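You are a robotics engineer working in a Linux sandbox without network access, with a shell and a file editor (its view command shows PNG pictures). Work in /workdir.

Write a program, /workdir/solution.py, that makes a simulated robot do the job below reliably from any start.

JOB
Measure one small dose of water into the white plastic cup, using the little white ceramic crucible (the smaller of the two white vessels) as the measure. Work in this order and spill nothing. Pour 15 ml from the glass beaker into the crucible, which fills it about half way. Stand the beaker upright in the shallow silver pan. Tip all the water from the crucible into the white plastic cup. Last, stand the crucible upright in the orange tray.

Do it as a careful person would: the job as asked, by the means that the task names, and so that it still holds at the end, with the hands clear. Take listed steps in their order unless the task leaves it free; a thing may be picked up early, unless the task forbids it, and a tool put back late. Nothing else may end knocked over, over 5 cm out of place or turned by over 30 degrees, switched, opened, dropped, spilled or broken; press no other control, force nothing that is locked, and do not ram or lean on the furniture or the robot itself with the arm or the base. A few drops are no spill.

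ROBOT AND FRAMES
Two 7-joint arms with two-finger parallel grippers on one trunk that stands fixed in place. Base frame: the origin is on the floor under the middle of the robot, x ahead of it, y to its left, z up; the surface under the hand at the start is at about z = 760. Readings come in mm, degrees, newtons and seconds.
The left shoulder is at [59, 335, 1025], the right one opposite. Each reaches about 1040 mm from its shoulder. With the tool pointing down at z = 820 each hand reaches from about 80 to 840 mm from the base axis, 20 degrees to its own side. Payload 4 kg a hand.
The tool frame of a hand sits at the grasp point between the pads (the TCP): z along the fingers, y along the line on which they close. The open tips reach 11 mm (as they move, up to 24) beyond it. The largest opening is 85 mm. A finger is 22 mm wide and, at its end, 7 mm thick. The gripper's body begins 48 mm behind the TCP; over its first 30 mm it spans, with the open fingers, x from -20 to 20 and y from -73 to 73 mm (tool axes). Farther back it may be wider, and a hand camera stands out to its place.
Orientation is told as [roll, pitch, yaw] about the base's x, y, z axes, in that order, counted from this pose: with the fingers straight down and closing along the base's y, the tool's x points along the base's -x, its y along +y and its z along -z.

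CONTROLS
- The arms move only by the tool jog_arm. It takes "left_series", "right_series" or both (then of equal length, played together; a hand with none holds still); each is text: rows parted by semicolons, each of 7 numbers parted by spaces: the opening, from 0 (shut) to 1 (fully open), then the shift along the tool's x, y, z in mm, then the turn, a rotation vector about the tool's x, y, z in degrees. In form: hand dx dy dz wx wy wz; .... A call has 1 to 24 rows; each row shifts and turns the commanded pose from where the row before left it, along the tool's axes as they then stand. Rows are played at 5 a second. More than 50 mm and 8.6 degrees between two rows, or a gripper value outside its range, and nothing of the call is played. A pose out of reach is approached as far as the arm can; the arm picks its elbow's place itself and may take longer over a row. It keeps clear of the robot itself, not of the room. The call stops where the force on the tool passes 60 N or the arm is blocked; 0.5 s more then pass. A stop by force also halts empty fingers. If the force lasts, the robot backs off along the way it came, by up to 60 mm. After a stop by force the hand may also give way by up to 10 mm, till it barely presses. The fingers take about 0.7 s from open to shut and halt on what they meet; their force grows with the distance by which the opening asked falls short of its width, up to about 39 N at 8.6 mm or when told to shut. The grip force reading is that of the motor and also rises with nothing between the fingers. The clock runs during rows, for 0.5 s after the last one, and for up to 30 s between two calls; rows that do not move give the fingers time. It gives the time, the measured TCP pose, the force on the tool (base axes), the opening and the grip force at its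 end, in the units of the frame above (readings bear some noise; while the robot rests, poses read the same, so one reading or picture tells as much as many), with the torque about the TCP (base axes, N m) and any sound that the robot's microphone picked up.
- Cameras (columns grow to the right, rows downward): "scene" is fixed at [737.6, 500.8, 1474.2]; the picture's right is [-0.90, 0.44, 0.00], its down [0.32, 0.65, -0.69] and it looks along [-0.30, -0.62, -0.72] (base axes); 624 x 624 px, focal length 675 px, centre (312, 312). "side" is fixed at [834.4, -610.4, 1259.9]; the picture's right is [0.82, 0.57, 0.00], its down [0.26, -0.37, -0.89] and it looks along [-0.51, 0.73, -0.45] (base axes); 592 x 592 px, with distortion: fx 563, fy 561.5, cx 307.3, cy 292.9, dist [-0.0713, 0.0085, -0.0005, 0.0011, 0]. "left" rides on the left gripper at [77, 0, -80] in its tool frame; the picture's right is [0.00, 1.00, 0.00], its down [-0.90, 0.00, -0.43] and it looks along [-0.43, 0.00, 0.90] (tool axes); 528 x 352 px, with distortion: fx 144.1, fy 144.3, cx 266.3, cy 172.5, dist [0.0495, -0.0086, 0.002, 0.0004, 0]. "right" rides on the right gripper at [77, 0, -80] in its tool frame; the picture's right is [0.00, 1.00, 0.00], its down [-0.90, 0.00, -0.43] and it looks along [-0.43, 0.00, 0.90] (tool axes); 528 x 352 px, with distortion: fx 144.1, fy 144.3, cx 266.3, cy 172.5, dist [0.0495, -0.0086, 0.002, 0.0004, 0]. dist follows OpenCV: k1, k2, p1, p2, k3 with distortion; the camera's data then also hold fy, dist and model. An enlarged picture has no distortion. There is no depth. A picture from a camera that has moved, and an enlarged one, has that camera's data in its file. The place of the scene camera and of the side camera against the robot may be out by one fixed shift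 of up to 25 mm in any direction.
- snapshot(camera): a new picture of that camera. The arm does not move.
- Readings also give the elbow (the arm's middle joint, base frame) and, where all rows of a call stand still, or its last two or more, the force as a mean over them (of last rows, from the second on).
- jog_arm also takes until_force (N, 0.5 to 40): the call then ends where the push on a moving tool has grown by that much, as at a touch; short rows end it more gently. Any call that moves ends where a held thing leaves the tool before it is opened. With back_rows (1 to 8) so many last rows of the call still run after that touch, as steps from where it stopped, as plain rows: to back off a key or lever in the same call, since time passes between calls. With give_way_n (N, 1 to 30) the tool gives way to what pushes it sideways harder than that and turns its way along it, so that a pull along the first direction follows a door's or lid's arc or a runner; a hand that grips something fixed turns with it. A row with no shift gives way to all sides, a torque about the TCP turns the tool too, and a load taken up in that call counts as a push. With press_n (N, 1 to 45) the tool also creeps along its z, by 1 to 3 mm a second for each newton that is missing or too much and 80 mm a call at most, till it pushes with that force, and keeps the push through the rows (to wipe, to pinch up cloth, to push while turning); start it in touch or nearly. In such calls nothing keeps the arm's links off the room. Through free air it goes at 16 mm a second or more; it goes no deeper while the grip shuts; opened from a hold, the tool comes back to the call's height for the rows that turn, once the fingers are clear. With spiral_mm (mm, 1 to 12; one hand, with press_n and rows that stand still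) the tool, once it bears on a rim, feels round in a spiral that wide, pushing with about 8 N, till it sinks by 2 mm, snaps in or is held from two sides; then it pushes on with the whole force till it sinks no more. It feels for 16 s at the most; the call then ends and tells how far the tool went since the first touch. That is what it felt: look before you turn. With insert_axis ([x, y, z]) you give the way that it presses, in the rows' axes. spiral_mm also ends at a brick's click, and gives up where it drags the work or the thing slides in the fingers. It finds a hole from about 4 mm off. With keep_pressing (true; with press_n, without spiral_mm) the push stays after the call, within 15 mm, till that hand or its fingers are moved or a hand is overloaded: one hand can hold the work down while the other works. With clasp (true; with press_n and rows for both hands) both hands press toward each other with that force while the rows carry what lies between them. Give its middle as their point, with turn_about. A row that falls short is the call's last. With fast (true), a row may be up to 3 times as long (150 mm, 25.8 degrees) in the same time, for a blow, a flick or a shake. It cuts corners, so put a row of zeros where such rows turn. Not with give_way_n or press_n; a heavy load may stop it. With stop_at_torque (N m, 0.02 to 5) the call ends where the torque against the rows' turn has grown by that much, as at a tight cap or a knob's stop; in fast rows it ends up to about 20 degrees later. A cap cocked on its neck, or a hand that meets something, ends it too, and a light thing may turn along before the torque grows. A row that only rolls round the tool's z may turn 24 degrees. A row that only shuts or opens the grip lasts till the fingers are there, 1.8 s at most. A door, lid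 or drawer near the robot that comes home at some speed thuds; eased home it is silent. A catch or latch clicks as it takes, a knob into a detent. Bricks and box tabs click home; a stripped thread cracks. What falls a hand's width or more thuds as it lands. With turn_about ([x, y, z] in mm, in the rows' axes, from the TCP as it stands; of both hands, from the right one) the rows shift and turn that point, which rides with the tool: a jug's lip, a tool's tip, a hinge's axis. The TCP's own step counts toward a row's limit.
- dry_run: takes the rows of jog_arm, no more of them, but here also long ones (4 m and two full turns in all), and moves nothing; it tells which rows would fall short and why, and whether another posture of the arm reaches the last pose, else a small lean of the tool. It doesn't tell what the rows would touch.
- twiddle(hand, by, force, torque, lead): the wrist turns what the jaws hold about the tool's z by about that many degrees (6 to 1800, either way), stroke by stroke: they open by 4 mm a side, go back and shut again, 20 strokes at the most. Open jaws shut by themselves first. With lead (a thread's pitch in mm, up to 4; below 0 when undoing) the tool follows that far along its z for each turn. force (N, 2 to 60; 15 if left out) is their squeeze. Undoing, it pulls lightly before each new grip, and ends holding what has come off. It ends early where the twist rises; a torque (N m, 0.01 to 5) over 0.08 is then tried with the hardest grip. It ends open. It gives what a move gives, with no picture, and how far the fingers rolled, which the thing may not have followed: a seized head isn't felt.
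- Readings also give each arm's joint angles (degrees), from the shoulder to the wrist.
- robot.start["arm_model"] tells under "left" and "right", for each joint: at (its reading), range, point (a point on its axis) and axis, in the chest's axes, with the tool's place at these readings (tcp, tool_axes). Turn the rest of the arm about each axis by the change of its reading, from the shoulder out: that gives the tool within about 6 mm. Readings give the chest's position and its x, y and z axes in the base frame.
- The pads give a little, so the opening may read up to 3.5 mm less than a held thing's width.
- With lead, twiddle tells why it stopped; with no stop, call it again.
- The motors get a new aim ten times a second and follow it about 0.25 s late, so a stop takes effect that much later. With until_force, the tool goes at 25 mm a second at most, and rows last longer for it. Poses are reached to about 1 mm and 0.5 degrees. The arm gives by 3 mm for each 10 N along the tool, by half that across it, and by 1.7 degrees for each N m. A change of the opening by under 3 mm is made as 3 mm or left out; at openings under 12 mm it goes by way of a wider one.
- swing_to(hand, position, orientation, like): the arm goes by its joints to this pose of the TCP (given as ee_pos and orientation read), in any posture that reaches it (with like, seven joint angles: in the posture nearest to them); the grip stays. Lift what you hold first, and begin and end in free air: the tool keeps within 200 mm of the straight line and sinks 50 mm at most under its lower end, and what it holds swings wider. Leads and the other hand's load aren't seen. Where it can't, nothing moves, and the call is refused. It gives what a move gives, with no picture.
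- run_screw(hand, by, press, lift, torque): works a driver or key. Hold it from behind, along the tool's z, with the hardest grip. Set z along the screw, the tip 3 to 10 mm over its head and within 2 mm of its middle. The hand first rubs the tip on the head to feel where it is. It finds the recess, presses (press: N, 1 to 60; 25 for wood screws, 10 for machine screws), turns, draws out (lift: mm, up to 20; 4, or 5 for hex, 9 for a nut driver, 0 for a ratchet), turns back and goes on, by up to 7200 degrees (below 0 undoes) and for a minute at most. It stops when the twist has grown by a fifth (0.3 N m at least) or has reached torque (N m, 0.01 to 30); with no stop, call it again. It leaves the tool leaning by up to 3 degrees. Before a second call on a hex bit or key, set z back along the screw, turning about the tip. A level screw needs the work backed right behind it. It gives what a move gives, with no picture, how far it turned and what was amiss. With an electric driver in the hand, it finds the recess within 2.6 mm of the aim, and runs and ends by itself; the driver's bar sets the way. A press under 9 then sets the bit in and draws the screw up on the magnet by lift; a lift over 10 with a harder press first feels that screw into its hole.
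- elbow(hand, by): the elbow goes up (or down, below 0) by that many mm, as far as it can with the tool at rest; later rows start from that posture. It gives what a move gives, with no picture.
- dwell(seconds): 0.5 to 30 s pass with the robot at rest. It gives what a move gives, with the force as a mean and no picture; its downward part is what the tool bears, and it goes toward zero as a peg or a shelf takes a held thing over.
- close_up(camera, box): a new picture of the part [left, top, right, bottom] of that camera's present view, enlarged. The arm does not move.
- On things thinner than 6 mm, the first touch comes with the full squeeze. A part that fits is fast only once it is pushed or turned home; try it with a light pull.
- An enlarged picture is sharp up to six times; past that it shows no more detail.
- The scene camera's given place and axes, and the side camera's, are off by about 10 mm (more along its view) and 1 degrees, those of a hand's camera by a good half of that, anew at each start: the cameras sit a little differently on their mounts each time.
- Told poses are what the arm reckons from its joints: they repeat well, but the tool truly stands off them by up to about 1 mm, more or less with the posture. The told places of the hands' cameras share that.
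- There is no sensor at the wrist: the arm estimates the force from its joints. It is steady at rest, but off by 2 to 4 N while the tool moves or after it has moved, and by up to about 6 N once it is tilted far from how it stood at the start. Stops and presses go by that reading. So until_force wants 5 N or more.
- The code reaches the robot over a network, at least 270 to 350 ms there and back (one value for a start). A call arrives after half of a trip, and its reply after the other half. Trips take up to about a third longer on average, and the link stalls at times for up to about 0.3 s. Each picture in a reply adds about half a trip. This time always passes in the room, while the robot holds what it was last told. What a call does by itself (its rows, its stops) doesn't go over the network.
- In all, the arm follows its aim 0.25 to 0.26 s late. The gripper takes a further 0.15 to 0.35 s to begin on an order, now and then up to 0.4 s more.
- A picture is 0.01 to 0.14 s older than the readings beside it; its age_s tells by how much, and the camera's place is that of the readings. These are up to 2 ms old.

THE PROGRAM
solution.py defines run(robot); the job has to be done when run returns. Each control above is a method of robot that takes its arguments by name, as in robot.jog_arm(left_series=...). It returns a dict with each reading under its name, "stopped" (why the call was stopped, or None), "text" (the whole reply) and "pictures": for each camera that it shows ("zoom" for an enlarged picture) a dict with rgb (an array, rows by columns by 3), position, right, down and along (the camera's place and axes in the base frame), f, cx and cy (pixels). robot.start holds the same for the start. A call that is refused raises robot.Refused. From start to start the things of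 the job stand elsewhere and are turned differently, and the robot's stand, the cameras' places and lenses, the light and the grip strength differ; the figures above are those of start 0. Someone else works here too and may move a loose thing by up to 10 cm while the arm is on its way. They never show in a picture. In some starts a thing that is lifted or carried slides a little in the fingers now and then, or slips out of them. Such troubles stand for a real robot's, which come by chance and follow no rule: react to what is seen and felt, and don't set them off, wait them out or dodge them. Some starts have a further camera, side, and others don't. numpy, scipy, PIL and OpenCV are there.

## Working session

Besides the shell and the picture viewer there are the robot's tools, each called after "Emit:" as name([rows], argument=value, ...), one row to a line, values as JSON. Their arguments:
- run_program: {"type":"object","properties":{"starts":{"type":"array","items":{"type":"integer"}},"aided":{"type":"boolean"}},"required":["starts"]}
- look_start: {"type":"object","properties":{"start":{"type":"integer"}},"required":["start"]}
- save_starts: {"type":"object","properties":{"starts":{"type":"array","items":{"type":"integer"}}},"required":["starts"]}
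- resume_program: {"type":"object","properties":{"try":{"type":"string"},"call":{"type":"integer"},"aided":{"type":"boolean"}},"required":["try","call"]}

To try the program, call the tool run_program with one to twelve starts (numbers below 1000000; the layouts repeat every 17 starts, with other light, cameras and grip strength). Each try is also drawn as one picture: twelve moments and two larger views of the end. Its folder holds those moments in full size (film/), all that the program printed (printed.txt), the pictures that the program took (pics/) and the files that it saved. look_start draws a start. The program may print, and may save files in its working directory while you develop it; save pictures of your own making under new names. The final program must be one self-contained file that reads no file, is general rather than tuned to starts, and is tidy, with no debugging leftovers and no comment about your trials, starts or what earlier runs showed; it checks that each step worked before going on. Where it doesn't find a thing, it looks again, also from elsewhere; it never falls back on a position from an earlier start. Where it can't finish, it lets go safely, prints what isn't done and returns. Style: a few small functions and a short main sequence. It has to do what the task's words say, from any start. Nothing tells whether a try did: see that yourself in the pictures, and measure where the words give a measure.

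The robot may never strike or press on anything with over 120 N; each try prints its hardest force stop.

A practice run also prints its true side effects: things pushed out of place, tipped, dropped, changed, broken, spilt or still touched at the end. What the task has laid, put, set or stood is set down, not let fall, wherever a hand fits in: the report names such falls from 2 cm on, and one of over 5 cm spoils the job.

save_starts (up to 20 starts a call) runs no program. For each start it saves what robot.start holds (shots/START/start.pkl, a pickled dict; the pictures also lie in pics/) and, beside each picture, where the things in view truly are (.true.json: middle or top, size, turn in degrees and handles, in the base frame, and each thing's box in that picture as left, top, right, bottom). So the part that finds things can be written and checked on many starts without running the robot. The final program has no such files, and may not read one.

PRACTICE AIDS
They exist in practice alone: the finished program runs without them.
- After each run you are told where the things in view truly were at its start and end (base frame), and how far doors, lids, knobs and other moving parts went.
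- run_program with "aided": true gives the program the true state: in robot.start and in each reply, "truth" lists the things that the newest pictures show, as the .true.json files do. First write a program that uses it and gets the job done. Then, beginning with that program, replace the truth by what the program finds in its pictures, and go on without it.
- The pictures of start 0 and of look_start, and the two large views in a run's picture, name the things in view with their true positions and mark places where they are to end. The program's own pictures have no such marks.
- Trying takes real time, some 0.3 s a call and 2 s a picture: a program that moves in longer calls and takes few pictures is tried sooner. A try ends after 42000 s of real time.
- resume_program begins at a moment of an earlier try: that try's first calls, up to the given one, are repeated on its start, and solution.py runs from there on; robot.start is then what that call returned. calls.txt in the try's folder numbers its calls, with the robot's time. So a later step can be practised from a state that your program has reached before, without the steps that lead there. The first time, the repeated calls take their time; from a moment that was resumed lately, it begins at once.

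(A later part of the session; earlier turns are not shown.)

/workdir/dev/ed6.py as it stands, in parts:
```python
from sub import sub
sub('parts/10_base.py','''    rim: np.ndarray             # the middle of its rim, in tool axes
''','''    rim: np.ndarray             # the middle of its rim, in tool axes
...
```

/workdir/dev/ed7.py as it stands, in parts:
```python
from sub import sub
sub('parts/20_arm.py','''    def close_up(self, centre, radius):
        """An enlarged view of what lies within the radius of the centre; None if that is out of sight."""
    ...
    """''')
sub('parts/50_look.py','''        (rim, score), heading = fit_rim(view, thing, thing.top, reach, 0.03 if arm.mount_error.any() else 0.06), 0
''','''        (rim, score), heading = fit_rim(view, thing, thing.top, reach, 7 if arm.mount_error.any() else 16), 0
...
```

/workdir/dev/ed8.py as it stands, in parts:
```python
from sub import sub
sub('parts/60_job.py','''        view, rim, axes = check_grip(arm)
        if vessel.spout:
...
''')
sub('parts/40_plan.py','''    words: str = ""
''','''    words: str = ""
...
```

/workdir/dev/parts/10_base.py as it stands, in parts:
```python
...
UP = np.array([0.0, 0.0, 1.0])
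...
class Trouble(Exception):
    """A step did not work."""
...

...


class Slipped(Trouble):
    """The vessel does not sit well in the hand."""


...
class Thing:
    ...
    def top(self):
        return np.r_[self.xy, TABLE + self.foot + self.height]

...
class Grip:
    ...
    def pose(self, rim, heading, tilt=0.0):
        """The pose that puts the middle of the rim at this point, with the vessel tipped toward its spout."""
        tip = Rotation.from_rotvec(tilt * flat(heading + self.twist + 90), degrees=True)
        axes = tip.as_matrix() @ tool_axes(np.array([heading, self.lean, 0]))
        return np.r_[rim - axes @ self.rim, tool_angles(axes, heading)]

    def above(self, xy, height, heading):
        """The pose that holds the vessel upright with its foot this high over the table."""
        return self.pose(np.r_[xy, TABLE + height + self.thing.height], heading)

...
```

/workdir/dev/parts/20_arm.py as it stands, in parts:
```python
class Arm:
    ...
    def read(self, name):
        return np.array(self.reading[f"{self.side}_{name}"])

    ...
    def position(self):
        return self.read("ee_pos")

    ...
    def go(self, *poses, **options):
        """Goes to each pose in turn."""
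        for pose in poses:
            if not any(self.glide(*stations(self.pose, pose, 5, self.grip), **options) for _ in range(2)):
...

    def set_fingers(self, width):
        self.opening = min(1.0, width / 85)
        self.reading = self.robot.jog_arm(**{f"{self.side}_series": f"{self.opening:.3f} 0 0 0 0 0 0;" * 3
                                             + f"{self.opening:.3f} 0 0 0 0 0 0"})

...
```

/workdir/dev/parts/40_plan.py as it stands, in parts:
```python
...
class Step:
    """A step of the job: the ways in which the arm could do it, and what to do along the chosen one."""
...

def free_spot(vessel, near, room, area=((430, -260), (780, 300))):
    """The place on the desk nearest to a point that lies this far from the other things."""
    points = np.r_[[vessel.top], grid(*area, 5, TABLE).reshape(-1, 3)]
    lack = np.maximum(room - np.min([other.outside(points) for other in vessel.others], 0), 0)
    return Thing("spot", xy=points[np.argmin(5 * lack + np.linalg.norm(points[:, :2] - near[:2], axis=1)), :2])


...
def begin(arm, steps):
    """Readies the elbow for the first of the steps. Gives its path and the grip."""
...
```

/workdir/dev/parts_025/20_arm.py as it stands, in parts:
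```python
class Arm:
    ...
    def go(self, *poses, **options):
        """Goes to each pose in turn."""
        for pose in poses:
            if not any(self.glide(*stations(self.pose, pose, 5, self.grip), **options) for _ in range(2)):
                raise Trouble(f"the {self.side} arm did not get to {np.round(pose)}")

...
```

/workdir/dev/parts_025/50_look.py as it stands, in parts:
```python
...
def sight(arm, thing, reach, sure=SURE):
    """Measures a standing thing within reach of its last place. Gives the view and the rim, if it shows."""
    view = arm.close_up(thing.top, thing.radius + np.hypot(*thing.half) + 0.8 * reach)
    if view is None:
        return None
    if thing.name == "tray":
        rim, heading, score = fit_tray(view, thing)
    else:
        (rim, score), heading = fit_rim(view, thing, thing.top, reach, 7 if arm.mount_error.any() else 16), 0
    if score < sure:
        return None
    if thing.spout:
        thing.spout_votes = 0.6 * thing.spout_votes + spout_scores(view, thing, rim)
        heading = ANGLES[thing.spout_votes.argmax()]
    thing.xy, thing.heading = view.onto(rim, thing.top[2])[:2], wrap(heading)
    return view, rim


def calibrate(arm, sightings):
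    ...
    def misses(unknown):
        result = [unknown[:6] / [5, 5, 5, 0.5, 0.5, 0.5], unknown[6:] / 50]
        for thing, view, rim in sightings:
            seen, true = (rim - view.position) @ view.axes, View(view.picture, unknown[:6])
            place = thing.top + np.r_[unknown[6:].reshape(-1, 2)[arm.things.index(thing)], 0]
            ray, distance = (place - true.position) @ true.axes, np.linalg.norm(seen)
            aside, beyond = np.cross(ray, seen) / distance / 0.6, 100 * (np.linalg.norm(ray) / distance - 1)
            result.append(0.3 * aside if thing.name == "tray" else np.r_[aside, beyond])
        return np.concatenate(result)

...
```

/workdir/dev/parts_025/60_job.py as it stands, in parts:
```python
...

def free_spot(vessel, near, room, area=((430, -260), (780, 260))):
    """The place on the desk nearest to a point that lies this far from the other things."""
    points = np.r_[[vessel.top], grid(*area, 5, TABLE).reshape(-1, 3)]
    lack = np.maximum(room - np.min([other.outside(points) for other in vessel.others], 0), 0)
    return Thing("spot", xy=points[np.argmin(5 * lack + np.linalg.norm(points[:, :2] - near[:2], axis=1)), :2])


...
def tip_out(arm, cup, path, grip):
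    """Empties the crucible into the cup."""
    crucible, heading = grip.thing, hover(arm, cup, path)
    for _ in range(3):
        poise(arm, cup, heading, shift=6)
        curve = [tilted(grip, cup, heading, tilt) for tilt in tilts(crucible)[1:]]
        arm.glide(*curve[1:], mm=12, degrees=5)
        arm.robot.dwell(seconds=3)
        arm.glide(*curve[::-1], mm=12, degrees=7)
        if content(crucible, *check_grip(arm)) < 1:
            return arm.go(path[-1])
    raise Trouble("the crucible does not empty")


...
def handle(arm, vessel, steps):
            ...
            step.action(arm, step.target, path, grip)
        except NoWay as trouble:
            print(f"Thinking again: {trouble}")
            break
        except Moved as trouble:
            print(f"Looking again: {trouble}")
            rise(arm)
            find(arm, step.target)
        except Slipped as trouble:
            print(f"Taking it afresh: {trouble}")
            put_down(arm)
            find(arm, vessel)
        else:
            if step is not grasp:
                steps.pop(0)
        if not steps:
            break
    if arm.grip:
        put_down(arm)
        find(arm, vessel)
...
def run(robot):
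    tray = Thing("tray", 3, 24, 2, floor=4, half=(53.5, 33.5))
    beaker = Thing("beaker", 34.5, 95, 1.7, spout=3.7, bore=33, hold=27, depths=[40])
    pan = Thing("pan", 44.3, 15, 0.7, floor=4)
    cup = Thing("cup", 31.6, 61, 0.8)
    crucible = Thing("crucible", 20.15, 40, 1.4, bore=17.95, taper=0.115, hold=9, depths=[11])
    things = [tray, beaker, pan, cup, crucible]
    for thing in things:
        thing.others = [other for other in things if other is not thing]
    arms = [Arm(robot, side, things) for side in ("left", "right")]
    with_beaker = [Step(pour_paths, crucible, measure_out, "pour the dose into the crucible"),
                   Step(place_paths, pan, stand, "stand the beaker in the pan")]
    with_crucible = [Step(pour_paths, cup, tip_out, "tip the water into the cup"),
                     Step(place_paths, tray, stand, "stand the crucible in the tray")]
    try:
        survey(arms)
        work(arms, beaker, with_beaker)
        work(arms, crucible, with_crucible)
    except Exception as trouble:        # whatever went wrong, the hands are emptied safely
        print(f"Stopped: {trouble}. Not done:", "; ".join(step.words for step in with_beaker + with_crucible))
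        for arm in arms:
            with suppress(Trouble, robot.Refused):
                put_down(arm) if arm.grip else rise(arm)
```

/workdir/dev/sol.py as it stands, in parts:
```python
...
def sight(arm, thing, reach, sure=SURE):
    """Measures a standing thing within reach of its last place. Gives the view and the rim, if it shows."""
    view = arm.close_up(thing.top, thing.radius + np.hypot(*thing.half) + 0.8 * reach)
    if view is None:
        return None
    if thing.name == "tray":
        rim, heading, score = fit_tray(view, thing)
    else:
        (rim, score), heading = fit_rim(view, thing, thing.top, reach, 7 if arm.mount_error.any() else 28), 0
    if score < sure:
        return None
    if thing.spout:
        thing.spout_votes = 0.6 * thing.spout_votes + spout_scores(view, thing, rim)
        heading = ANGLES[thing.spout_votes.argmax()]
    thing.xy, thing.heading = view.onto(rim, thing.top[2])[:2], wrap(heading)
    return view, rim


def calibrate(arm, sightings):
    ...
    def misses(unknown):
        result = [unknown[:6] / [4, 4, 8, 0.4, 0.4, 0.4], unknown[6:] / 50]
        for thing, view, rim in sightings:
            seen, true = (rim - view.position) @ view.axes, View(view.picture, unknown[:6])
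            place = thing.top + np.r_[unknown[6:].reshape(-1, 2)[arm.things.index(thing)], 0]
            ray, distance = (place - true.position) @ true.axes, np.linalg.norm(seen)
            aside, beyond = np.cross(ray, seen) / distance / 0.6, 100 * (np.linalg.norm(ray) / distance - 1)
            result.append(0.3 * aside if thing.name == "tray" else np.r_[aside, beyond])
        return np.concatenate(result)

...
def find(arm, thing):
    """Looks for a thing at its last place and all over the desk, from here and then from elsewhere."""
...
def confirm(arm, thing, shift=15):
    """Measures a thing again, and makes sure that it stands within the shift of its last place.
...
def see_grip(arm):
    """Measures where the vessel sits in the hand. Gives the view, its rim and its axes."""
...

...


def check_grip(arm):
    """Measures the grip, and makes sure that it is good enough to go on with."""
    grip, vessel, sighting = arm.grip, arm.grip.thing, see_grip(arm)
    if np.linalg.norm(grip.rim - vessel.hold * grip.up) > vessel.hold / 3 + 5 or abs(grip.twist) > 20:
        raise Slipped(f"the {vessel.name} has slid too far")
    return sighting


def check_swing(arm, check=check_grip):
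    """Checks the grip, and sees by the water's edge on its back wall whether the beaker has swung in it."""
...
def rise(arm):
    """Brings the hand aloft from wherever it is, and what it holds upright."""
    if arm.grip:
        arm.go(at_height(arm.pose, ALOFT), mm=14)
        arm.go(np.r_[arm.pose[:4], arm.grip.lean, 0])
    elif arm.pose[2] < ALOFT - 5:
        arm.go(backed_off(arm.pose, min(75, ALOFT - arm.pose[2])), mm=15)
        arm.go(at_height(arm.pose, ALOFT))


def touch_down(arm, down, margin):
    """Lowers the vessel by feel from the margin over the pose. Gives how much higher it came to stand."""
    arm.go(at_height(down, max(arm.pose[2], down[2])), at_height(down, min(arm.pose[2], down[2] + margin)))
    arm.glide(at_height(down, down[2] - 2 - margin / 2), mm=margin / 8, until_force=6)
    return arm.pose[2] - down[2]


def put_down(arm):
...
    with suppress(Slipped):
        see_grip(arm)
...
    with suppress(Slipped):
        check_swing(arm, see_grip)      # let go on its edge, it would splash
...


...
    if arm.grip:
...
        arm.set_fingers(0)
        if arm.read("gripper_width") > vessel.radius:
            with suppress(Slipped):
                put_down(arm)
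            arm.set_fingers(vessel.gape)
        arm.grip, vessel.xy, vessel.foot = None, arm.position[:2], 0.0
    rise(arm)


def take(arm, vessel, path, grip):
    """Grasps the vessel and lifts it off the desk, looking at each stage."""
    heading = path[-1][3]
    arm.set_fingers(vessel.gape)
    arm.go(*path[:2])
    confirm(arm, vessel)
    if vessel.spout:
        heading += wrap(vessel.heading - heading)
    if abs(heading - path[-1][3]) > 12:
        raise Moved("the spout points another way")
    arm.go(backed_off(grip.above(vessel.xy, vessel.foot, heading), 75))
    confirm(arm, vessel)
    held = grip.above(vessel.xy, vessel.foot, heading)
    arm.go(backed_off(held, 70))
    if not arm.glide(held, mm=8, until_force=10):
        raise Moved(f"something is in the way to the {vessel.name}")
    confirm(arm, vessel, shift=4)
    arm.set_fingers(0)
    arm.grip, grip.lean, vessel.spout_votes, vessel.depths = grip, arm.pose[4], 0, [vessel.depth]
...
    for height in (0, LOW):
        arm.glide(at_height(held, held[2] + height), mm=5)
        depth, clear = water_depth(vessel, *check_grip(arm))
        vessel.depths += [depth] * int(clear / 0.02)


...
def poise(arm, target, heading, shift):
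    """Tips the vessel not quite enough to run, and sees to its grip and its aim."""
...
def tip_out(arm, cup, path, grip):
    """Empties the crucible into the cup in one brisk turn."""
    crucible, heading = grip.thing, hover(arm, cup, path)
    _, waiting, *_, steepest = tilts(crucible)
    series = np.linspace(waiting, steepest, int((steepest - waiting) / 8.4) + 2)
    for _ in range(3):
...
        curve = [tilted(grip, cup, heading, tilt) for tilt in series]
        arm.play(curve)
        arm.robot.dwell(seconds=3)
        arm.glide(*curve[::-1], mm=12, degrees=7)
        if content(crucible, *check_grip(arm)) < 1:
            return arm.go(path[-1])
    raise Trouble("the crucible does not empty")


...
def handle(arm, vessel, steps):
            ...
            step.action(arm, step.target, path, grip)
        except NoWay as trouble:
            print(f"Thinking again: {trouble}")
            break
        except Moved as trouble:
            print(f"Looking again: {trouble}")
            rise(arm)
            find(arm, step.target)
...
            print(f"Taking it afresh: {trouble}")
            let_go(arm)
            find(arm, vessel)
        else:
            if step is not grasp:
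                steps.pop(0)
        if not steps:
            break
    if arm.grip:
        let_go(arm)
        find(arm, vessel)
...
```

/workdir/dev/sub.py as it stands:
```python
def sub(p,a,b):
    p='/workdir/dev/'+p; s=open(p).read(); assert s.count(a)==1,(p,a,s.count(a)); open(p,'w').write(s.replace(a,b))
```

```bash
cd /workdir/dev; grep -h "tip_out sight . cup" ../runs/02[015]*/ev.txt ../runs/041_start1[67][^2]/ev.txt | awk '{print $9}' | sort -n | head -8 | tr '\n' ' '; python3 - <<'E'
from sub import sub
sub('parts/50_look.py','7 if arm.mount_error.any() else 16','7 if arm.mount_error.any() else 28')
sub('parts/50_look.py','unknown[:6] / [5, 5, 5, 0.5, 0.5, 0.5]','unknown[:6] / [4, 4, 8, 0.4, 0.4, 0.4]')
sub('parts/60_job.py','''    view, rim = confirm(arm, vessel, shift=4)
    arm.mount_error[:3] += (vessel.top[2] - rim[2]) * UP @ view.axes        # the rim's true height is known
    arm.set_fingers(0)
    arm.grip, grip.lean, vessel.spout_votes, vessel.depths = grip, arm.pose[4], 0, [vessel.depth]
''','''    confirm(arm, vessel, shift=4)
    arm.set_fingers(0)
    arm.grip, grip.lean, vessel.spout_votes, vessel.depths = grip, arm.pose[4], 0, [vessel.depth]
    refine_mount(arm)
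''')
sub('parts/50_look.py','''def check_grip(arm):''','''def refine_mount(arm):
    """Corrects the camera's place by the vessel just grasped: it is midway between the fingers, and still stands."""
    view, rim, _ = see_grip(arm)
    true = np.r_[(arm.position + arm.axes @ arm.grip.rim)[:2], arm.grip.thing.top[2]]
    arm.mount_error[:3] += (true - rim) @ view.axes


def check_grip(arm):''')
sub('parts/10_base.py','''class Slipped(Trouble):''','''class Stuck(Trouble):
    """The arm did not get where it was sent."""


class Slipped(Trouble):''')
sub('parts/20_arm.py','raise Trouble(f"the {self.side} arm did not get','raise Stuck(f"the {self.side} arm did not get')
sub('parts/60_job.py','''        except Slipped as trouble:
            print(f"Taking it afresh: {trouble}")
            put_down(arm)
''','''        except (Slipped, Stuck) as trouble:
            print(f"Taking it afresh: {trouble}")
            let_go(arm)
''')
s=open('parts/60_job.py').read(); a=s.index('def put_down'); b=s.index('def take(')
s=s[:a]+'''def put_down(arm):
    """Stands the held vessel on a free spot close by, however badly it sits in the hand."""
    with suppress(Slipped):
        see_grip(arm)
    arm.go(begin(arm, [Step(aside_paths, arm.grip.thing)])[0][0])
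    with suppress(Slipped):
        check_swing(arm, see_grip)      # let go on its edge, it would splash
    touch_down(arm, arm.grip.above((arm.position + arm.axes @ arm.grip.rim)[:2], 0, arm.pose[3]), 45)


def let_go(arm):
    """Puts down whatever is still in the hand, and leaves it."""
    if arm.grip:
        vessel = arm.grip.thing
        arm.set_fingers(0)
        if arm.read("gripper_width") > vessel.radius:
            with suppress(Slipped):
                put_down(arm)
            arm.set_fingers(vessel.gape)
        arm.grip, vessel.xy, vessel.foot = None, arm.position[:2], 0.0
    rise(arm)


'''+s[b:]
s=s.replace('''    if arm.grip:
        put_down(arm)
        find(arm, vessel)''','''    if arm.grip:
        let_go(arm)
        find(arm, vessel)''').replace('put_down(arm) if arm.grip else rise(arm)','let_go(arm)')
open('parts/60_job.py','w').write(s)
sub('parts/40_plan.py','((430, -260), (780, 260))','((430, -260), (780, 300))')
sub('parts/60_job.py','poise(arm, cup, heading, shift=6)','poise(arm, cup, heading, shift=8)')
E
sh build.sh; awk 'length>120{print FILENAME": "FNR": "length}' sol.py; grep -n "put_down\|let_go" sol.py; python3 desk.py 041 167 168 172 165 174 162; grep -h "BURST\|measure_out CONTENT" ../runs/041*/ev.txt | cut -c1-150
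```

```text
0.25 0.28 0.28 0.30 0.30 0.30 0.30 0.31 916:def put_down(arm):
926:def let_go(arm):
933:                put_down(arm)
1098:            let_go(arm)
1106:        let_go(arm)
1159:                let_go(arm)
99 196 measure_out CONTENT 0.0 21.1(1)
105 206 measure_out/burst BURST [6.8 7.2 7.5 7.8 8.1 8.4] brim 49.8 [40.  45.2 45.4]
109 214 measure_out CONTENT 11.4 16.4(123)
115 224 measure_out/burst BURST [5.7 5.9 6.1] brim 51.8 [48.5]
119 230 measure_out CONTENT 14.9 12.2(114)
90 169 measure_out CONTENT 0.0 4.9(10)
96 179 measure_out/burst BURST [6.8 7.2 7.5 7.8 8.1 8.4] brim 49.7 [40. 45.]
100 186 measure_out CONTENT 4.7 25.1(62)
106 197 measure_out/burst BURST [8.4 8.7 9.  9.3 9.7] brim 50.5 [46.4]
110 204 measure_out CONTENT 15.1 11.9(124)
93 187 measure_out CONTENT 0.0 20.2(-0)
99 197 measure_out/burst BURST [6.8 7.2 7.5 7.8 8.1 8.4] brim 50.2 [40.  45.8]
103 204 measure_out CONTENT 13.8 13.4(128)
89 170 measure_out CONTENT 0.0 7.8(-0)
95 180 measure_out/burst BURST [6.8 7.2 7.5 7.8 8.1 8.4] brim 49.8 [40.  45.2]
99 188 measure_out CONTENT 13.3 14.1(126)
105 197 measure_out/burst BURST [4.8 5. ] brim 52.1 [49.1]
109 205 measure_out CONTENT 15.2 11.8(120)
125 265 measure_out CONTENT 0.0 6.0(1)
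131 274 measure_out/burst BURST [6.8 7.2 7.5 7.8 8.1 8.4] brim 46.8 [40.  40.7 41.4]
135 282 measure_out CONTENT 1.3 30.1(53)
141 291 measure_out/burst BURST [ 8.4  8.8  9.1  9.4  9.7 10. ] brim 47.1 [41.1]
145 298 measure_out CONTENT 10.9 17.0(67)
151 308 measure_out/burst BURST [8.4 8.6 8.9] brim 48.9 [43.8]
155 315 measure_out CONTENT 12.0 15.6(73)
161 324 measure_out/burst BURST [9.5 9.7 9.9] brim 49.2 [44.2]
165 331 measure_out CONTENT 14.2 13.0(73)
90 176 measure_out CONTENT 0.0 30.4(-1)
96 186 measure_out/burst BURST [6.8 7.2 7.5 7.8 8.1 8.4] brim 49.9 [40.  45.4 45.6]
100 193 measure_out CONTENT 14.8 12.3(124)
```

View /tmp/a.png

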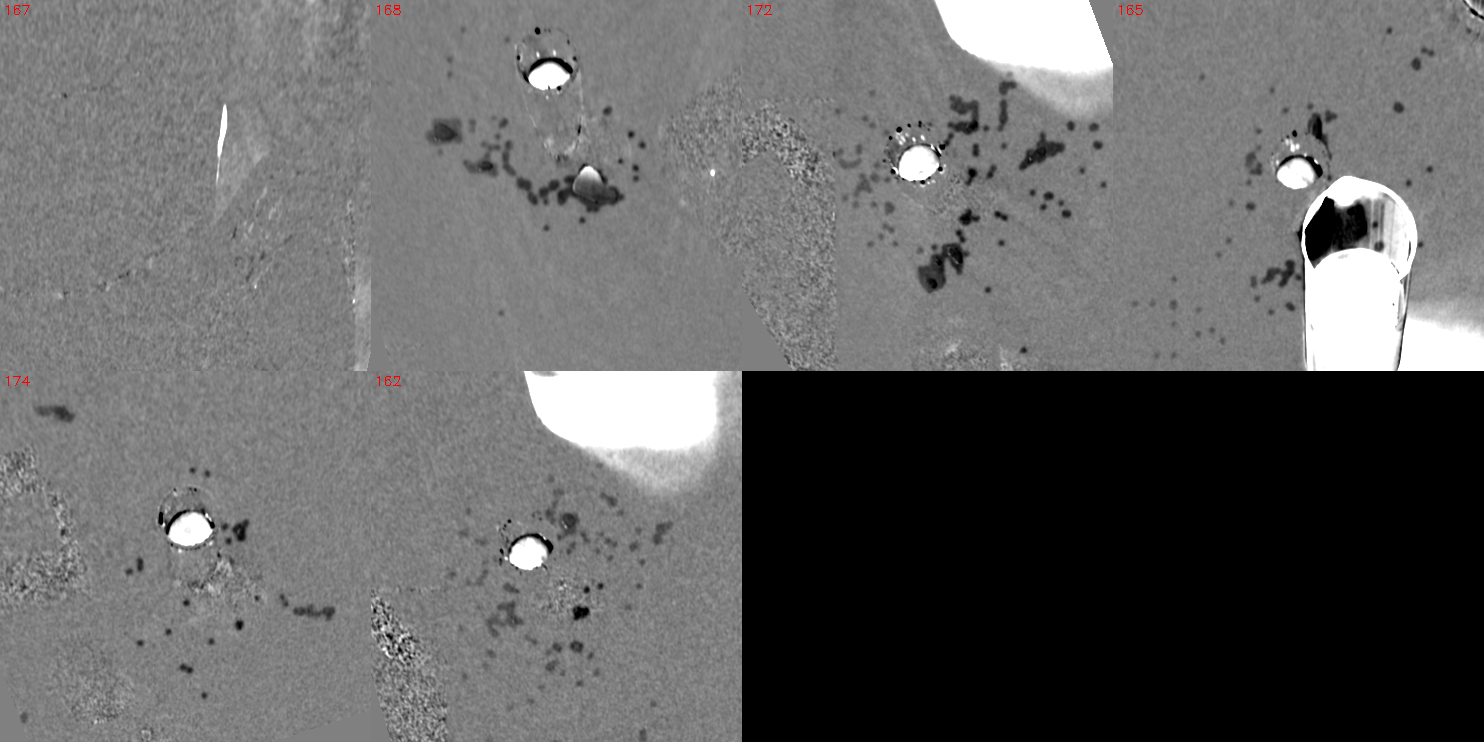

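```bash
cd /workdir/runs; grep -h "take grip beaker\|measure_out" 041_start172/ev.txt | head -12 | cut -c1-170; echo; grep -h "take grip beaker\|measure_out" 041_start165/ev.txt | head -20| cut -c1-170; grep -h "stand grip beaker" 041_start165/ev.txt 041_start172/ev.txt | cut -c1-170
```

```text
112 238 take grip beaker sc 0.31 slide [ 0.1  0.  -0.3] tw 0 L20.4 w 70.1 err [ 4.7 -1.3 -0.7] tilt 0/0 lvl 41.4
114 242 take grip beaker sc 0.31 slide [ 0.1  0.  -0.6] tw 0 L20.4 w 70.1 err [ 5.3 -0.9 -0.4] tilt 1/0 lvl 40.7
120 257 measure_out sight r crucible OK sc 0.38 [461.2 -74.8] err [1.2 0.2] dz 1.2 
121 257 measure_out grip beaker sc 0.36 slide [ 0.6  0.  -1.1] tw 0 L20.4 w 70.1 err [ 4.9 -1.3 -0.9] tilt 0/0 lvl 40.3
123 261 measure_out grip beaker sc 0.33 slide [ 0.3  0.  -1. ] tw 3 L20.4 w 69.8 err [ 5.  -0.7  0.1] tilt 23/23 
125 265 measure_out sight r crucible OK sc 0.41 [461.2 -71.4] err [1.2 3.6] dz -0.6 
125 265 measure_out CONTENT 0.0 6.0(1)
127 267 measure_out grip beaker sc 0.35 slide [ 0.2  0.  -1.6] tw 6 L20.4 w 69.8 err [ 4.3 -1.  -0.7] tilt 23/24 
129 271 measure_out grip beaker sc 0.34 slide [ 0.1  0.  -1.2] tw 6 L20.4 w 69.8 err [ 3.9 -1.8 -0.3] tilt 37/38 
130 271 measure_out sight r crucible OK sc 0.40 [461.  -70.8] err [1.  4.2] dz -0.9 
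131 274 measure_out/burst BURST [6.8 7.2 7.5 7.8 8.1 8.4] brim 46.8 [40.  40.7 41.4]
135 282 measure_out sight r crucible OK sc 0.37 [461.4 -71.4] err [1.4 3.6] dz -0.7 

78 148 take grip beaker sc 0.57 slide [ 0.4  0.  -0.3] tw 0 L40.2 w 70.0 err [ 1.4 -0.6 -0.8] tilt 0/0 lvl 45.0
80 151 take grip beaker sc 0.59 slide [ 0.3  0.  -0.4] tw 0 L40.2 w 70.0 err [ 0.8 -0.5  0.2] tilt 1/1 lvl 45.0
85 160 measure_out sight l crucible OK sc 0.52 [495.8 -29.6] err [ 0.8 -0.6] dz -1.4 
86 160 measure_out grip beaker sc 0.58 slide [ 0.8  0.  -0.5] tw 0 L40.2 w 70.0 err [ 1.1 -0.8 -0.1] tilt 0/0 lvl 45.0
88 165 measure_out grip beaker sc 0.59 slide [ 0.   0.  -0.6] tw 0 L40.2 w 70.0 err [ 1.2 -0.8 -0.5] tilt 25/25 
90 169 measure_out sight l crucible OK sc 0.45 [494.6 -29.9] err [-0.4 -0.9] dz -0.4 
90 169 measure_out CONTENT 0.0 4.9(10)
92 172 measure_out grip beaker sc 0.56 slide [ 0.8  0.  -0.1] tw 0 L40.2 w 70.0 err [ 1.3 -0.7 -0.7] tilt 25/25 
94 176 measure_out grip beaker sc 0.54 slide [-0.7  0.  -2. ] tw 0 L40.2 w 70.0 err [-0.5 -1.3 -0.5] tilt 39/41 
95 176 measure_out sight l crucible OK sc 0.48 [494.7 -30. ] err [-0.3 -1. ] dz -0.3 
96 179 measure_out/burst BURST [6.8 7.2 7.5 7.8 8.1 8.4] brim 49.7 [40. 45.]
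100 186 measure_out sight l crucible OK sc 0.43 [494.7 -29.8] err [-0.3 -0.8] dz 0.0 
100 186 measure_out CONTENT 4.7 25.1(62)
102 189 measure_out grip beaker sc 0.51 slide [-1.3  0.  -2.2] tw 0 L40.2 w 70.0 err [-0.1 -0.5 -0.6] tilt 23/25 
104 194 measure_out grip beaker sc 0.53 slide [-0.9  0.  -2.1] tw 0 L40.2 w 70.0 err [ 0.4 -0.9 -0.8] tilt 39/41 
105 194 measure_out sight l crucible OK sc 0.41 [494.5 -30. ] err [-0.5 -1. ] dz -0.3 
106 197 measure_out/burst BURST [8.4 8.7 9.  9.3 9.7] brim 50.5 [46.4]
110 204 measure_out sight l crucible OK sc 0.41 [494.4 -29.9] err [-0.6 -0.9] dz -0.2 
110 204 measure_out CONTENT 15.1 11.9(124)
116 216 stand grip beaker sc 0.54 slide [-1.5  0.  -2.2] tw 0 L40.2 w 70.0 err [-0.6 -0.5 -0.7] tilt 2/0 lvl 51.5
119 222 stand grip beaker sc 0.54 slide [-1.1  0.  -1.5] tw 0 L40.2 w 70.0 err [ 0.1 -0.5 -0.3] tilt 1/1 lvl 51.3
174 352 stand grip beaker sc 0.35 slide [ 0.5  0.  -1.7] tw 9 L20.4 w 68.8 err [ 3.3 -2.1 -0.2] tilt 3/0 lvl 48.1
175 352 stand grip beaker sc 0.32 slide [ 1.8  0.  -0.8] tw 9 L17.9 w 68.8 err [ 5.6 -2.   0.6] tilt 3/3 lvl 45.6
178 359 stand grip beaker sc 0.33 slide [ 2.5  0.  -0.8] tw 9 L17.4 w 68.8 err [ 6.1 -2.2  0.4] tilt 0/0 lvl 44.1
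```

```bash
cd /workdir; cat solution.py; cd dev; sh build.sh; wc sol.py parts/*.py; cat parts/10_base.py parts/20_arm.py
```

```text
import sys; sys.path.insert(0,'/workdir/dev')
from harness import run
  1159   6960  54779 sol.py
   211   1246   8716 parts/10_base.py
   171   1184  10113 parts/20_arm.py
   175   1270   9163 parts/30_vision.py
   179   1118   8390 parts/40_plan.py
   162    875   7187 parts/50_look.py
   261   1267  11210 parts/60_job.py
  2318  13920 109558 total
"""Measure 15 ml of water into the plastic cup, with the crucible as the measure.

Units are mm, ml and degrees. A pose is [x, y, z, heading, lean, bank]: the hand's camera is on the
side of the compass heading, the fingers lean that way from straight down, and the bank raises one
finger over the other. A vessel is held with its pouring side toward the camera, so lessening the
lean tips it.
"""
from contextlib import suppress
from dataclasses import dataclass, field, replace
from itertools import product
from typing import Callable

import cv2
import numpy as np
from scipy.optimize import least_squares
from scipy.signal import fftconvolve
from scipy.spatial.transform import Rotation

DOSE = 15.0
CRUCIBLE_VOLUME = 26.3
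TABLE = 760.0
UP = np.array([0.0, 0.0, 1.0])
ALOFT = 910.0           # height at which the fingers, and what they hold, pass over everything
LOW = 14.0              # over the desk: a vessel that slips from here stays standing
CARRIED = -1.0          # in place of a height: that at which the held vessel is carried, all the way there
REST = np.array([330, 420, 1000, 0, 0, 0])      # of the left hand; the right hand's poses are mirrored
REST_JOINTS = [-25, 0, -5, 115, 0, 64, 19]
READY = np.array([400, 150, ALOFT, -45, 5, 0])
WORK_AREA = (300, -370), (870, 380)
TOUR = np.array([[490, 130, ALOFT, 0, 30, 0], [390, 140, ALOFT, -85, 15, 0], [380, 140, 950, -165, 0, 0]])
ANGLES = np.arange(0, 360, 3.0)
AROUND = np.stack([np.cos(np.radians(ANGLES)), np.sin(np.radians(ANGLES)), 0 * ANGLES], 1)
FAINT = 0.012           # change of log brightness, per cell of a grid, that begins to count as an edge
SURE = 0.25             # the score from which a rim counts as found
FAR = 3000.0
KEYBOARD_EDGE, KEYBOARD_TOP = -315.0, 790.0
KEEP_OUT = np.array([   # boxes as two corners, with room for where the robot stands
    [[-FAR, -FAR, 0], [FAR, FAR, TABLE - 8]],       # desk
    [[860, -FAR, 0], [FAR, FAR, FAR]],              # wall
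    [[485, -540, 1280], [FAR, 170, FAR]],           # wall cabinet
    [[730, -FAR, 0], [FAR, -365, 1095]],            # monitor
    [[430, -FAR, 0], [FAR, KEYBOARD_EDGE, KEYBOARD_TOP]],
    [[250, 690, 0], [FAR, FAR, 1250]],              # instruments on the bench
    [[-FAR, -FAR, 0], [160, FAR, 880]],             # the robot's beam
    [[-60, -50, 0], [50, 50, FAR]]])                # the robot's mast


class Trouble(Exception):
    """A step did not work."""


class Moved(Trouble):
    """The thing that the arm was heading for is not where it was last seen."""


class NoWay(Trouble):
    """The arm cannot do the steps safely."""


class Stuck(Trouble):
    """The arm did not get where it was sent."""


class Slipped(Trouble):
    """The vessel does not sit well in the hand."""


@dataclass(eq=False)
class Thing:
    """An open vessel: its shape, and what was last seen of it."""
    name: str
    radius: float = 0.0         # of the rim's middle line, or of the tray's corners
    height: float = 0.0
    wall: float = 0.0           # width of the rim
    floor: float = 0.0          # height of the surface inside
    spout: float = 0.0          # how far it juts out
    half: tuple = (0.0, 0.0)    # half lengths of the straight sides
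    bore: float = 0.0           # inner radius at the rim
    taper: float = 0.0          # how much that shrinks with each mm of depth
    hold: float = 0.0           # how far below the rim the fingers take it
    lift: float = LOW           # how high over the bare desk it is carried
    others: list = field(default_factory=list)
    xy: np.ndarray = None
    foot: float = 0.0           # height of what it stands on
    heading: float = 0.0        # of the spout or of the long side
    spout_votes: np.ndarray = 0
    depths: list = field(default_factory=list)      # of its water below the rim: a wary guess, then readings

    @property
    def top(self):
        return np.r_[self.xy, TABLE + self.foot + self.height]

    @property
    def gape(self):
        """How far the fingers open to take it or to let it go."""
        return min(85, 2 * self.radius + 17)

    @property
    def depth(self):
        """How far its water lies below the rim."""
        return np.median(self.depths)

    @property
    def brim(self):
        """The tilt at which the water reaches the lip."""
        return np.degrees(np.arctan2(self.depth, self.radius + self.spout))

    def room(self, depth):
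        """The volume from the rim down to this depth."""
        narrow = self.bore - self.taper * depth
        return np.pi * depth * (self.bore ** 2 + self.bore * narrow + narrow ** 2) / 3000

    def outline(self, angles, spout_at):
        """The rim's radius at these angles; plain if it is not known where the spout is."""
        return self.radius + (0 * angles if spout_at is None else
                              self.spout * np.exp(-(wrap(angles - spout_at) / 13) ** 2))

    def outside(self, points):
        """How far outside the rim the points lie, seen from above."""
        offset = points - self.top
        x, y = (abs(offset @ flat(self.heading + turn)) - half for turn, half in zip((0, 90), self.half))
        return np.hypot(np.maximum(x, 0), np.maximum(y, 0)) + np.minimum(np.maximum(x, y), 0) - self.radius

    def distance(self, points):
        """From the points to the wall."""
        return np.hypot(np.maximum(abs(self.outside(points)) - self.wall / 2, 0),
                        np.maximum(points[..., 2] - self.top[2], 0))


@dataclass
class Grip:
    """How a vessel sits in the hand."""
    thing: Thing
    lean: float                 # the hand's lean at which the vessel is upright
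    rim: np.ndarray             # the middle of its rim, in tool axes
    twist: float = 0.0          # how far its spout is turned away from the heading

    @property
    def up(self):
        """The vessel's axis, in tool axes."""
        return upright_axes(self.lean)[:, 2]

    def pose(self, rim, heading, tilt=0.0):
        """The pose that puts the middle of the rim at this point, with the vessel tipped toward its spout."""
        tip = Rotation.from_rotvec(tilt * flat(heading + self.twist + 90), degrees=True)
        axes = tip.as_matrix() @ tool_axes(np.array([heading, self.lean, 0]))
        return np.r_[rim - axes @ self.rim, tool_angles(axes, heading)]

    def above(self, xy, height, heading):
        """The pose that holds the vessel upright with its foot this high over the table."""
        return self.pose(np.r_[xy, TABLE + height + self.thing.height], heading)

    def carried(self, poses):
        """The poses at the vessel's carrying height, which rises in ramps over whatever stands near."""
        vessel, foot = self.thing, TABLE + self.thing.lift
        tops = [(other.top[2], other.outside(poses[..., :3])) for other in vessel.others]
        for top, distance in [*tops, (KEYBOARD_TOP, poses[..., 1] - KEYBOARD_EDGE)]:
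            foot = np.maximum(foot, top + 22 - 2.5 * np.maximum(distance - vessel.radius - 13, 0))
        return at_height(poses, foot + vessel.height - self.rim @ self.up)


def flat(heading):
    angle = np.radians(heading)
    return np.stack([np.cos(angle), np.sin(angle), 0 * angle], -1)


def bearing(vector):
    return np.degrees(np.arctan2(vector[1], vector[0]))


def wrap(angle):
    return (angle + 180) % 360 - 180


def cos_sin(angle):
    return np.cos(np.radians(angle)), np.sin(np.radians(angle))


def tool_axes(pose):
    """The tool's axes, as columns, for poses that end in heading, lean and bank."""
    ahead, (cos, sin), (level, bank) = flat(pose[..., -3]), cos_sin(pose[..., -2:-1]), cos_sin(pose[..., -1:])
    up = level * UP + bank * flat(pose[..., -3] + 90)
    x, z = cos * ahead + sin * up, sin * ahead - cos * up
    return np.stack([x, np.cross(z, x), z], -1)


def tool_angles(axes, near):
    """Heading, lean and bank of these axes; the heading within half a turn of the one given."""
    x, y, z = axes.T
    return np.r_[near + wrap(bearing(y) + 90 - near), np.degrees([np.arctan2(x[2], -z[2]), np.arcsin(y[2])])]


def upright_axes(lean):
    """In tool axes, those of a vessel that is upright at this lean."""
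    return np.swapaxes(tool_axes(np.multiply.outer(lean, [0, 1, 0])), -1, -2)


def backed_off(pose, distance):
    return pose - np.r_[tool_axes(pose)[:, 2] * distance, 0, 0, 0]


def at_height(pose, z):
    return np.where(np.arange(6) == 2, np.expand_dims(z, -1), pose)


def stations(begin, end, spacing, grip):
    """Poses along the way from one pose to another, about so far apart."""
    settle = grip.carried if np.all(end[..., 2] == CARRIED) else np.array
    return settle(np.linspace(begin, end, int(np.max(abs(settle(end) - begin) / spacing)) + 2))


class Arm:
    """One arm: its readings, its moves, and a model to rehearse them on."""

    def __init__(self, robot, side, things):
        self.robot, self.side, self.things, self.reading = robot, side, things, robot.start
        self.model = {key: np.array(value) for key, value in robot.start["arm_model"][side].items()}
        self.chest = np.array(robot.start["chest position"])
        self.mirror = np.array([1, 1 if side == "left" else -1] * 3)
        self.heading = -180.0 * self.mirror[3]
        self.opening, self.grip = 1.0, None
        self.lens = robot.start["pictures"][side]
        self.mount = self.axes.T @ (self.lens["position"] - self.position)
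        self.mount_axes = self.axes.T @ np.stack([self.lens[k] for k in ("right", "down", "along")], 1)
        self.mount_error = np.zeros(6)
        bench = [[170, bench_edge(View(robot.start["pictures"]["left"])), 0], [FAR, FAR, 905]]
        other_arm = np.sort([[-FAR, -200, 0], [340, -FAR, FAR]] * self.mirror[:3], 0)
        self.keep_out = np.array([*KEEP_OUT, bench, other_arm])

    def read(self, name):
        return np.array(self.reading[f"{self.side}_{name}"])

    @property
    def position(self):
        return self.read("ee_pos")

    @property
    def axes(self):
        turn = Rotation.from_euler("xyz", self.read("orientation"), degrees=True)
        return turn.as_matrix() * [-1, 1, -1]

    @property
    def pose(self):
        return np.r_[self.position, tool_angles(self.axes, self.heading)]

    def play(self, poses, **options):
        """One row for each pose, in one call. Tells whether the last pose was reached."""
        position, axes, rows = self.position, self.axes, []
        for pose in poses:
            turn = Rotation.from_matrix(axes.T @ tool_axes(pose)).as_rotvec(degrees=True)
            rows.append(" ".join(f"{v:.3f}" for v in [self.opening, *(pose[:3] - position) @ axes, *turn]))
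            position, axes = pose[:3], tool_axes(pose)
        self.reading = self.robot.jog_arm(**{f"{self.side}_series": ";".join(rows)}, **options)
        self.heading = min((pose[3] for pose in poses), key=lambda h: abs(wrap(h - self.pose[3])))
        if self.grip and "left the tool" in str(self.reading["stopped"]):
            raise Slipped(f"the {self.grip.thing.name} has left the hand")
        return not self.reading["stopped"] and np.abs(self.pose - poses[-1]).max() < 4

    def glide(self, *poses, mm=None, degrees=None, **options):
        """Passes through the poses, easing in and out, at most so far in a row."""
        mm, degrees = mm or (22 if self.grip else 40), degrees or (6 if self.grip else 8)
        path = np.array([self.pose, *poses])
        steps = np.diff(path, axis=0)
        rows = np.maximum(np.linalg.norm(steps[:, :3], axis=1) / mm, np.linalg.norm(steps[:, 3:], axis=1) / degrees)
        marks = np.r_[0, np.cumsum(rows + 1e-6)]
        calls = int(marks[-1] // 14.5) + 1
        ease = np.linspace(0, 1, int(1.5 * marks[-1] / calls) + 3)[1:]
        for call in range(calls):
            times = (call + ease ** 2 * (3 - 2 * ease)) * marks[-1] / calls
            if not self.play(np.stack([np.interp(times, marks, column) for column in path.T], 1), **options):
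                return False
        return True

    def go(self, *poses, **options):
        """Goes to each pose in turn."""
        for pose in poses:
            if not any(self.glide(*stations(self.pose, pose, 5, self.grip), **options) for _ in range(2)):
                raise Stuck(f"the {self.side} arm did not get to {np.round(pose)}")

    def set_fingers(self, width):
        self.opening = min(1.0, width / 85)
        self.reading = self.robot.jog_arm(**{f"{self.side}_series": f"{self.opening:.3f} 0 0 0 0 0 0;" * 3
                                             + f"{self.opening:.3f} 0 0 0 0 0 0"})

    def swing(self, *postures):
        """Goes through these joint angles while the hand stays."""
        position, orientation = self.position.tolist(), self.read("orientation").tolist()
        for joints in postures:
            self.reading = self.robot.swing_to(hand=self.side, position=position, orientation=orientation,
                                               like=np.ravel(joints).tolist())

    def snapshot(self):
        return View(self.robot.snapshot(camera=self.side)["pictures"][self.side], self.mount_error)

    def close_up(self, centre, radius, axes=np.eye(3)):
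        """An enlarged view of a disc in the plane of the axes; None if that is out of sight."""
        lens = dict(self.lens, position=self.position + self.axes @ self.mount)
        lens["right"], lens["down"], lens["along"] = (self.axes @ self.mount_axes).T
        pixels = View(lens, self.mount_error).pixels(centre + radius * AROUND @ axes.T)
        size = np.array(lens["rgb"].shape[1::-1])
        low, high = np.clip([pixels.min(0), pixels.max(0)], 0, size).astype(int)
        if np.any(high - low < 0.6 * np.ptp(pixels, axis=0)) or np.any(high - low < 12):
            return None
        reply = self.robot.close_up(camera=self.side, box=[*low.tolist(), *high.tolist()])
        return View(reply["pictures"]["zoom"], self.mount_error)

    def chain(self, joints):
        """For rows of joint angles: TCP, tool axes, and a point on and direction of each joint."""
        turn, shift, points, axes = np.eye(3)[None], self.chest[None], [], []
        for point, axis, angle in zip(self.model["point"], self.model["axis"], (joints - self.model["at"]).T):
            cos, sin = cos_sin(angle[:, None, None])
            spin = cos * np.eye(3) + sin * np.cross(np.eye(3), axis) + (1 - cos) * np.outer(axis, axis)
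            joint = turn @ point + shift
            turn = turn @ spin
            shift = joint - turn @ point
            points.append(turn @ point + shift)
            axes.append(turn @ axis)
        return (turn @ self.model["tcp"] + shift, turn @ self.model["tool_axes"].T,
                np.stack(points, 1), np.stack(axes, 1))

    def follow(self, joints, poses, swivel=0.0):
        """The least change of the joints toward the poses that also swivels the elbow by so much."""
        tcp, tool, points, axes = self.chain(joints)
        jacobian = np.concatenate([np.cross(axes, tcp[:, None] - points) / 300, axes], 2)
        turn = np.cross(tool, tool_axes(poses), axis=1).sum(2) / 2
        miss = np.c_[(poses[:, :3] - tcp) / 300, turn]
        across = jacobian.transpose(0, 2, 1)
        inverse = np.linalg.solve(across @ jacobian + 1e-4 * np.eye(6), across)
        change = np.degrees(np.einsum("nkj,nk->nj", inverse, miss))
        if np.any(swivel):
            idle = np.linalg.svd(across)[2][:, -1]
            line = points[:, 5] - points[:, 1]
            rate = np.einsum("nj,njk,nk->n", idle[:, :3], axes[:, :3], line) / np.linalg.norm(line, axis=1)
            change += idle * (swivel * rate / (rate ** 2 + 0.01))[:, None]
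        return joints + np.clip(change, -30, 30)

    def swivelled(self, joints, poses, angles):
        """The postures on the way as the elbow swivels round the line from shoulder to wrist."""
        for _ in range(int(np.abs(angles).max() // 10)):
            step = np.clip(angles, -10, 10)
            joints, angles = self.follow(self.follow(joints, poses, step), poses), angles - step
            yield joints

    def leeway(self, joints, poses, things, width, load):
        """Roughly in mm, how far each posture is from a collision, a joint's limit or falling short."""
        tcp, tool, points, _ = self.chain(joints)
        hand = np.array([[x, y * side, z, radius] for side in (-1, 1) for x, y, z, radius in (
            (0, width / 2 + 3, 8, 9), (0, width / 2 + 7, -15, 13), (0, width / 4 + 28, -55, 24), (68, 22, -165, 30))]
            + [[0, 0, z, 45] for z in (-100, -165, -235)] + [[-48, 0, -110, 28], [*self.mount - [0, 0, 10], 26]])
        hand_points = tcp[:, None] + hand[:, :3] @ tool.transpose(0, 2, 1)
        share = np.array([0, 0.25, 0.5, 0.75, 1])[:, None]
        links = np.concatenate([points[:, 3:4] * (1 - share) + points[:, 5:6] * share,
                                points[:, 3:4] * 0.7 + points[:, 1:2] * 0.3], 1)
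        body, radii = np.concatenate([hand_points, links], 1), np.r_[hand[:, 3], [52] * 6]
        gaps = [np.linalg.norm(np.maximum(low - body, 0) + np.maximum(body - high, 0), axis=2) - radii
                for low, high in self.keep_out]
        gaps += [thing.distance(hand_points) - hand[:, 3] for thing in things]
        if load:
            spots, radius, obstacles = load
            gaps += [thing.distance(tcp[:, None] + spots @ tool.transpose(0, 2, 1)) - radius for thing in obstacles]
        low, high = self.model["range"].T
        gaps += [1.5 * (np.minimum(joints - low, high - joints) - 3), 0.7 * (joints[:, 3:4] - 18)]
        return np.concatenate(gaps, 1).min(1) - 5 * np.maximum(np.linalg.norm(poses[:, :3] - tcp, axis=1) - 4, 0)

    def rehearse(self, joints, swivels, paths, grip, load):
        """Simulates paths, each after a swivel of the elbow: end pose and joints, least leeway, effort."""
        poses, least, effort = paths[:, 0], np.inf, np.abs(swivels) * 2
        things, width = (grip.thing.others, grip.thing.gape) if grip else (self.things, 85)
        for joints in self.swivelled(joints, poses, swivels):
            pass
        for end in paths.transpose(1, 0, 2)[1:]:
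            way, carried = stations(poses, end, [45, 45, 25, 18, 10, 10], grip), end[0, 2] == CARRIED
            for last, poses in zip(way, way[1:]):
                before, joints = joints, self.follow(self.follow(joints, poses), poses)
                effort = effort + np.abs(joints - before).max(1)
                if carried:     # the longer and the higher, the more a slip would harm
                    foot = poses[:, 2] - TABLE - grip.thing.height + grip.thing.hold
                    effort += np.linalg.norm(poses - last, axis=1) * np.minimum(foot, 60) / 40
                least = np.minimum(least, self.leeway(joints, poses, things, width, None if carried else load))
        return poses, joints, least, effort
```

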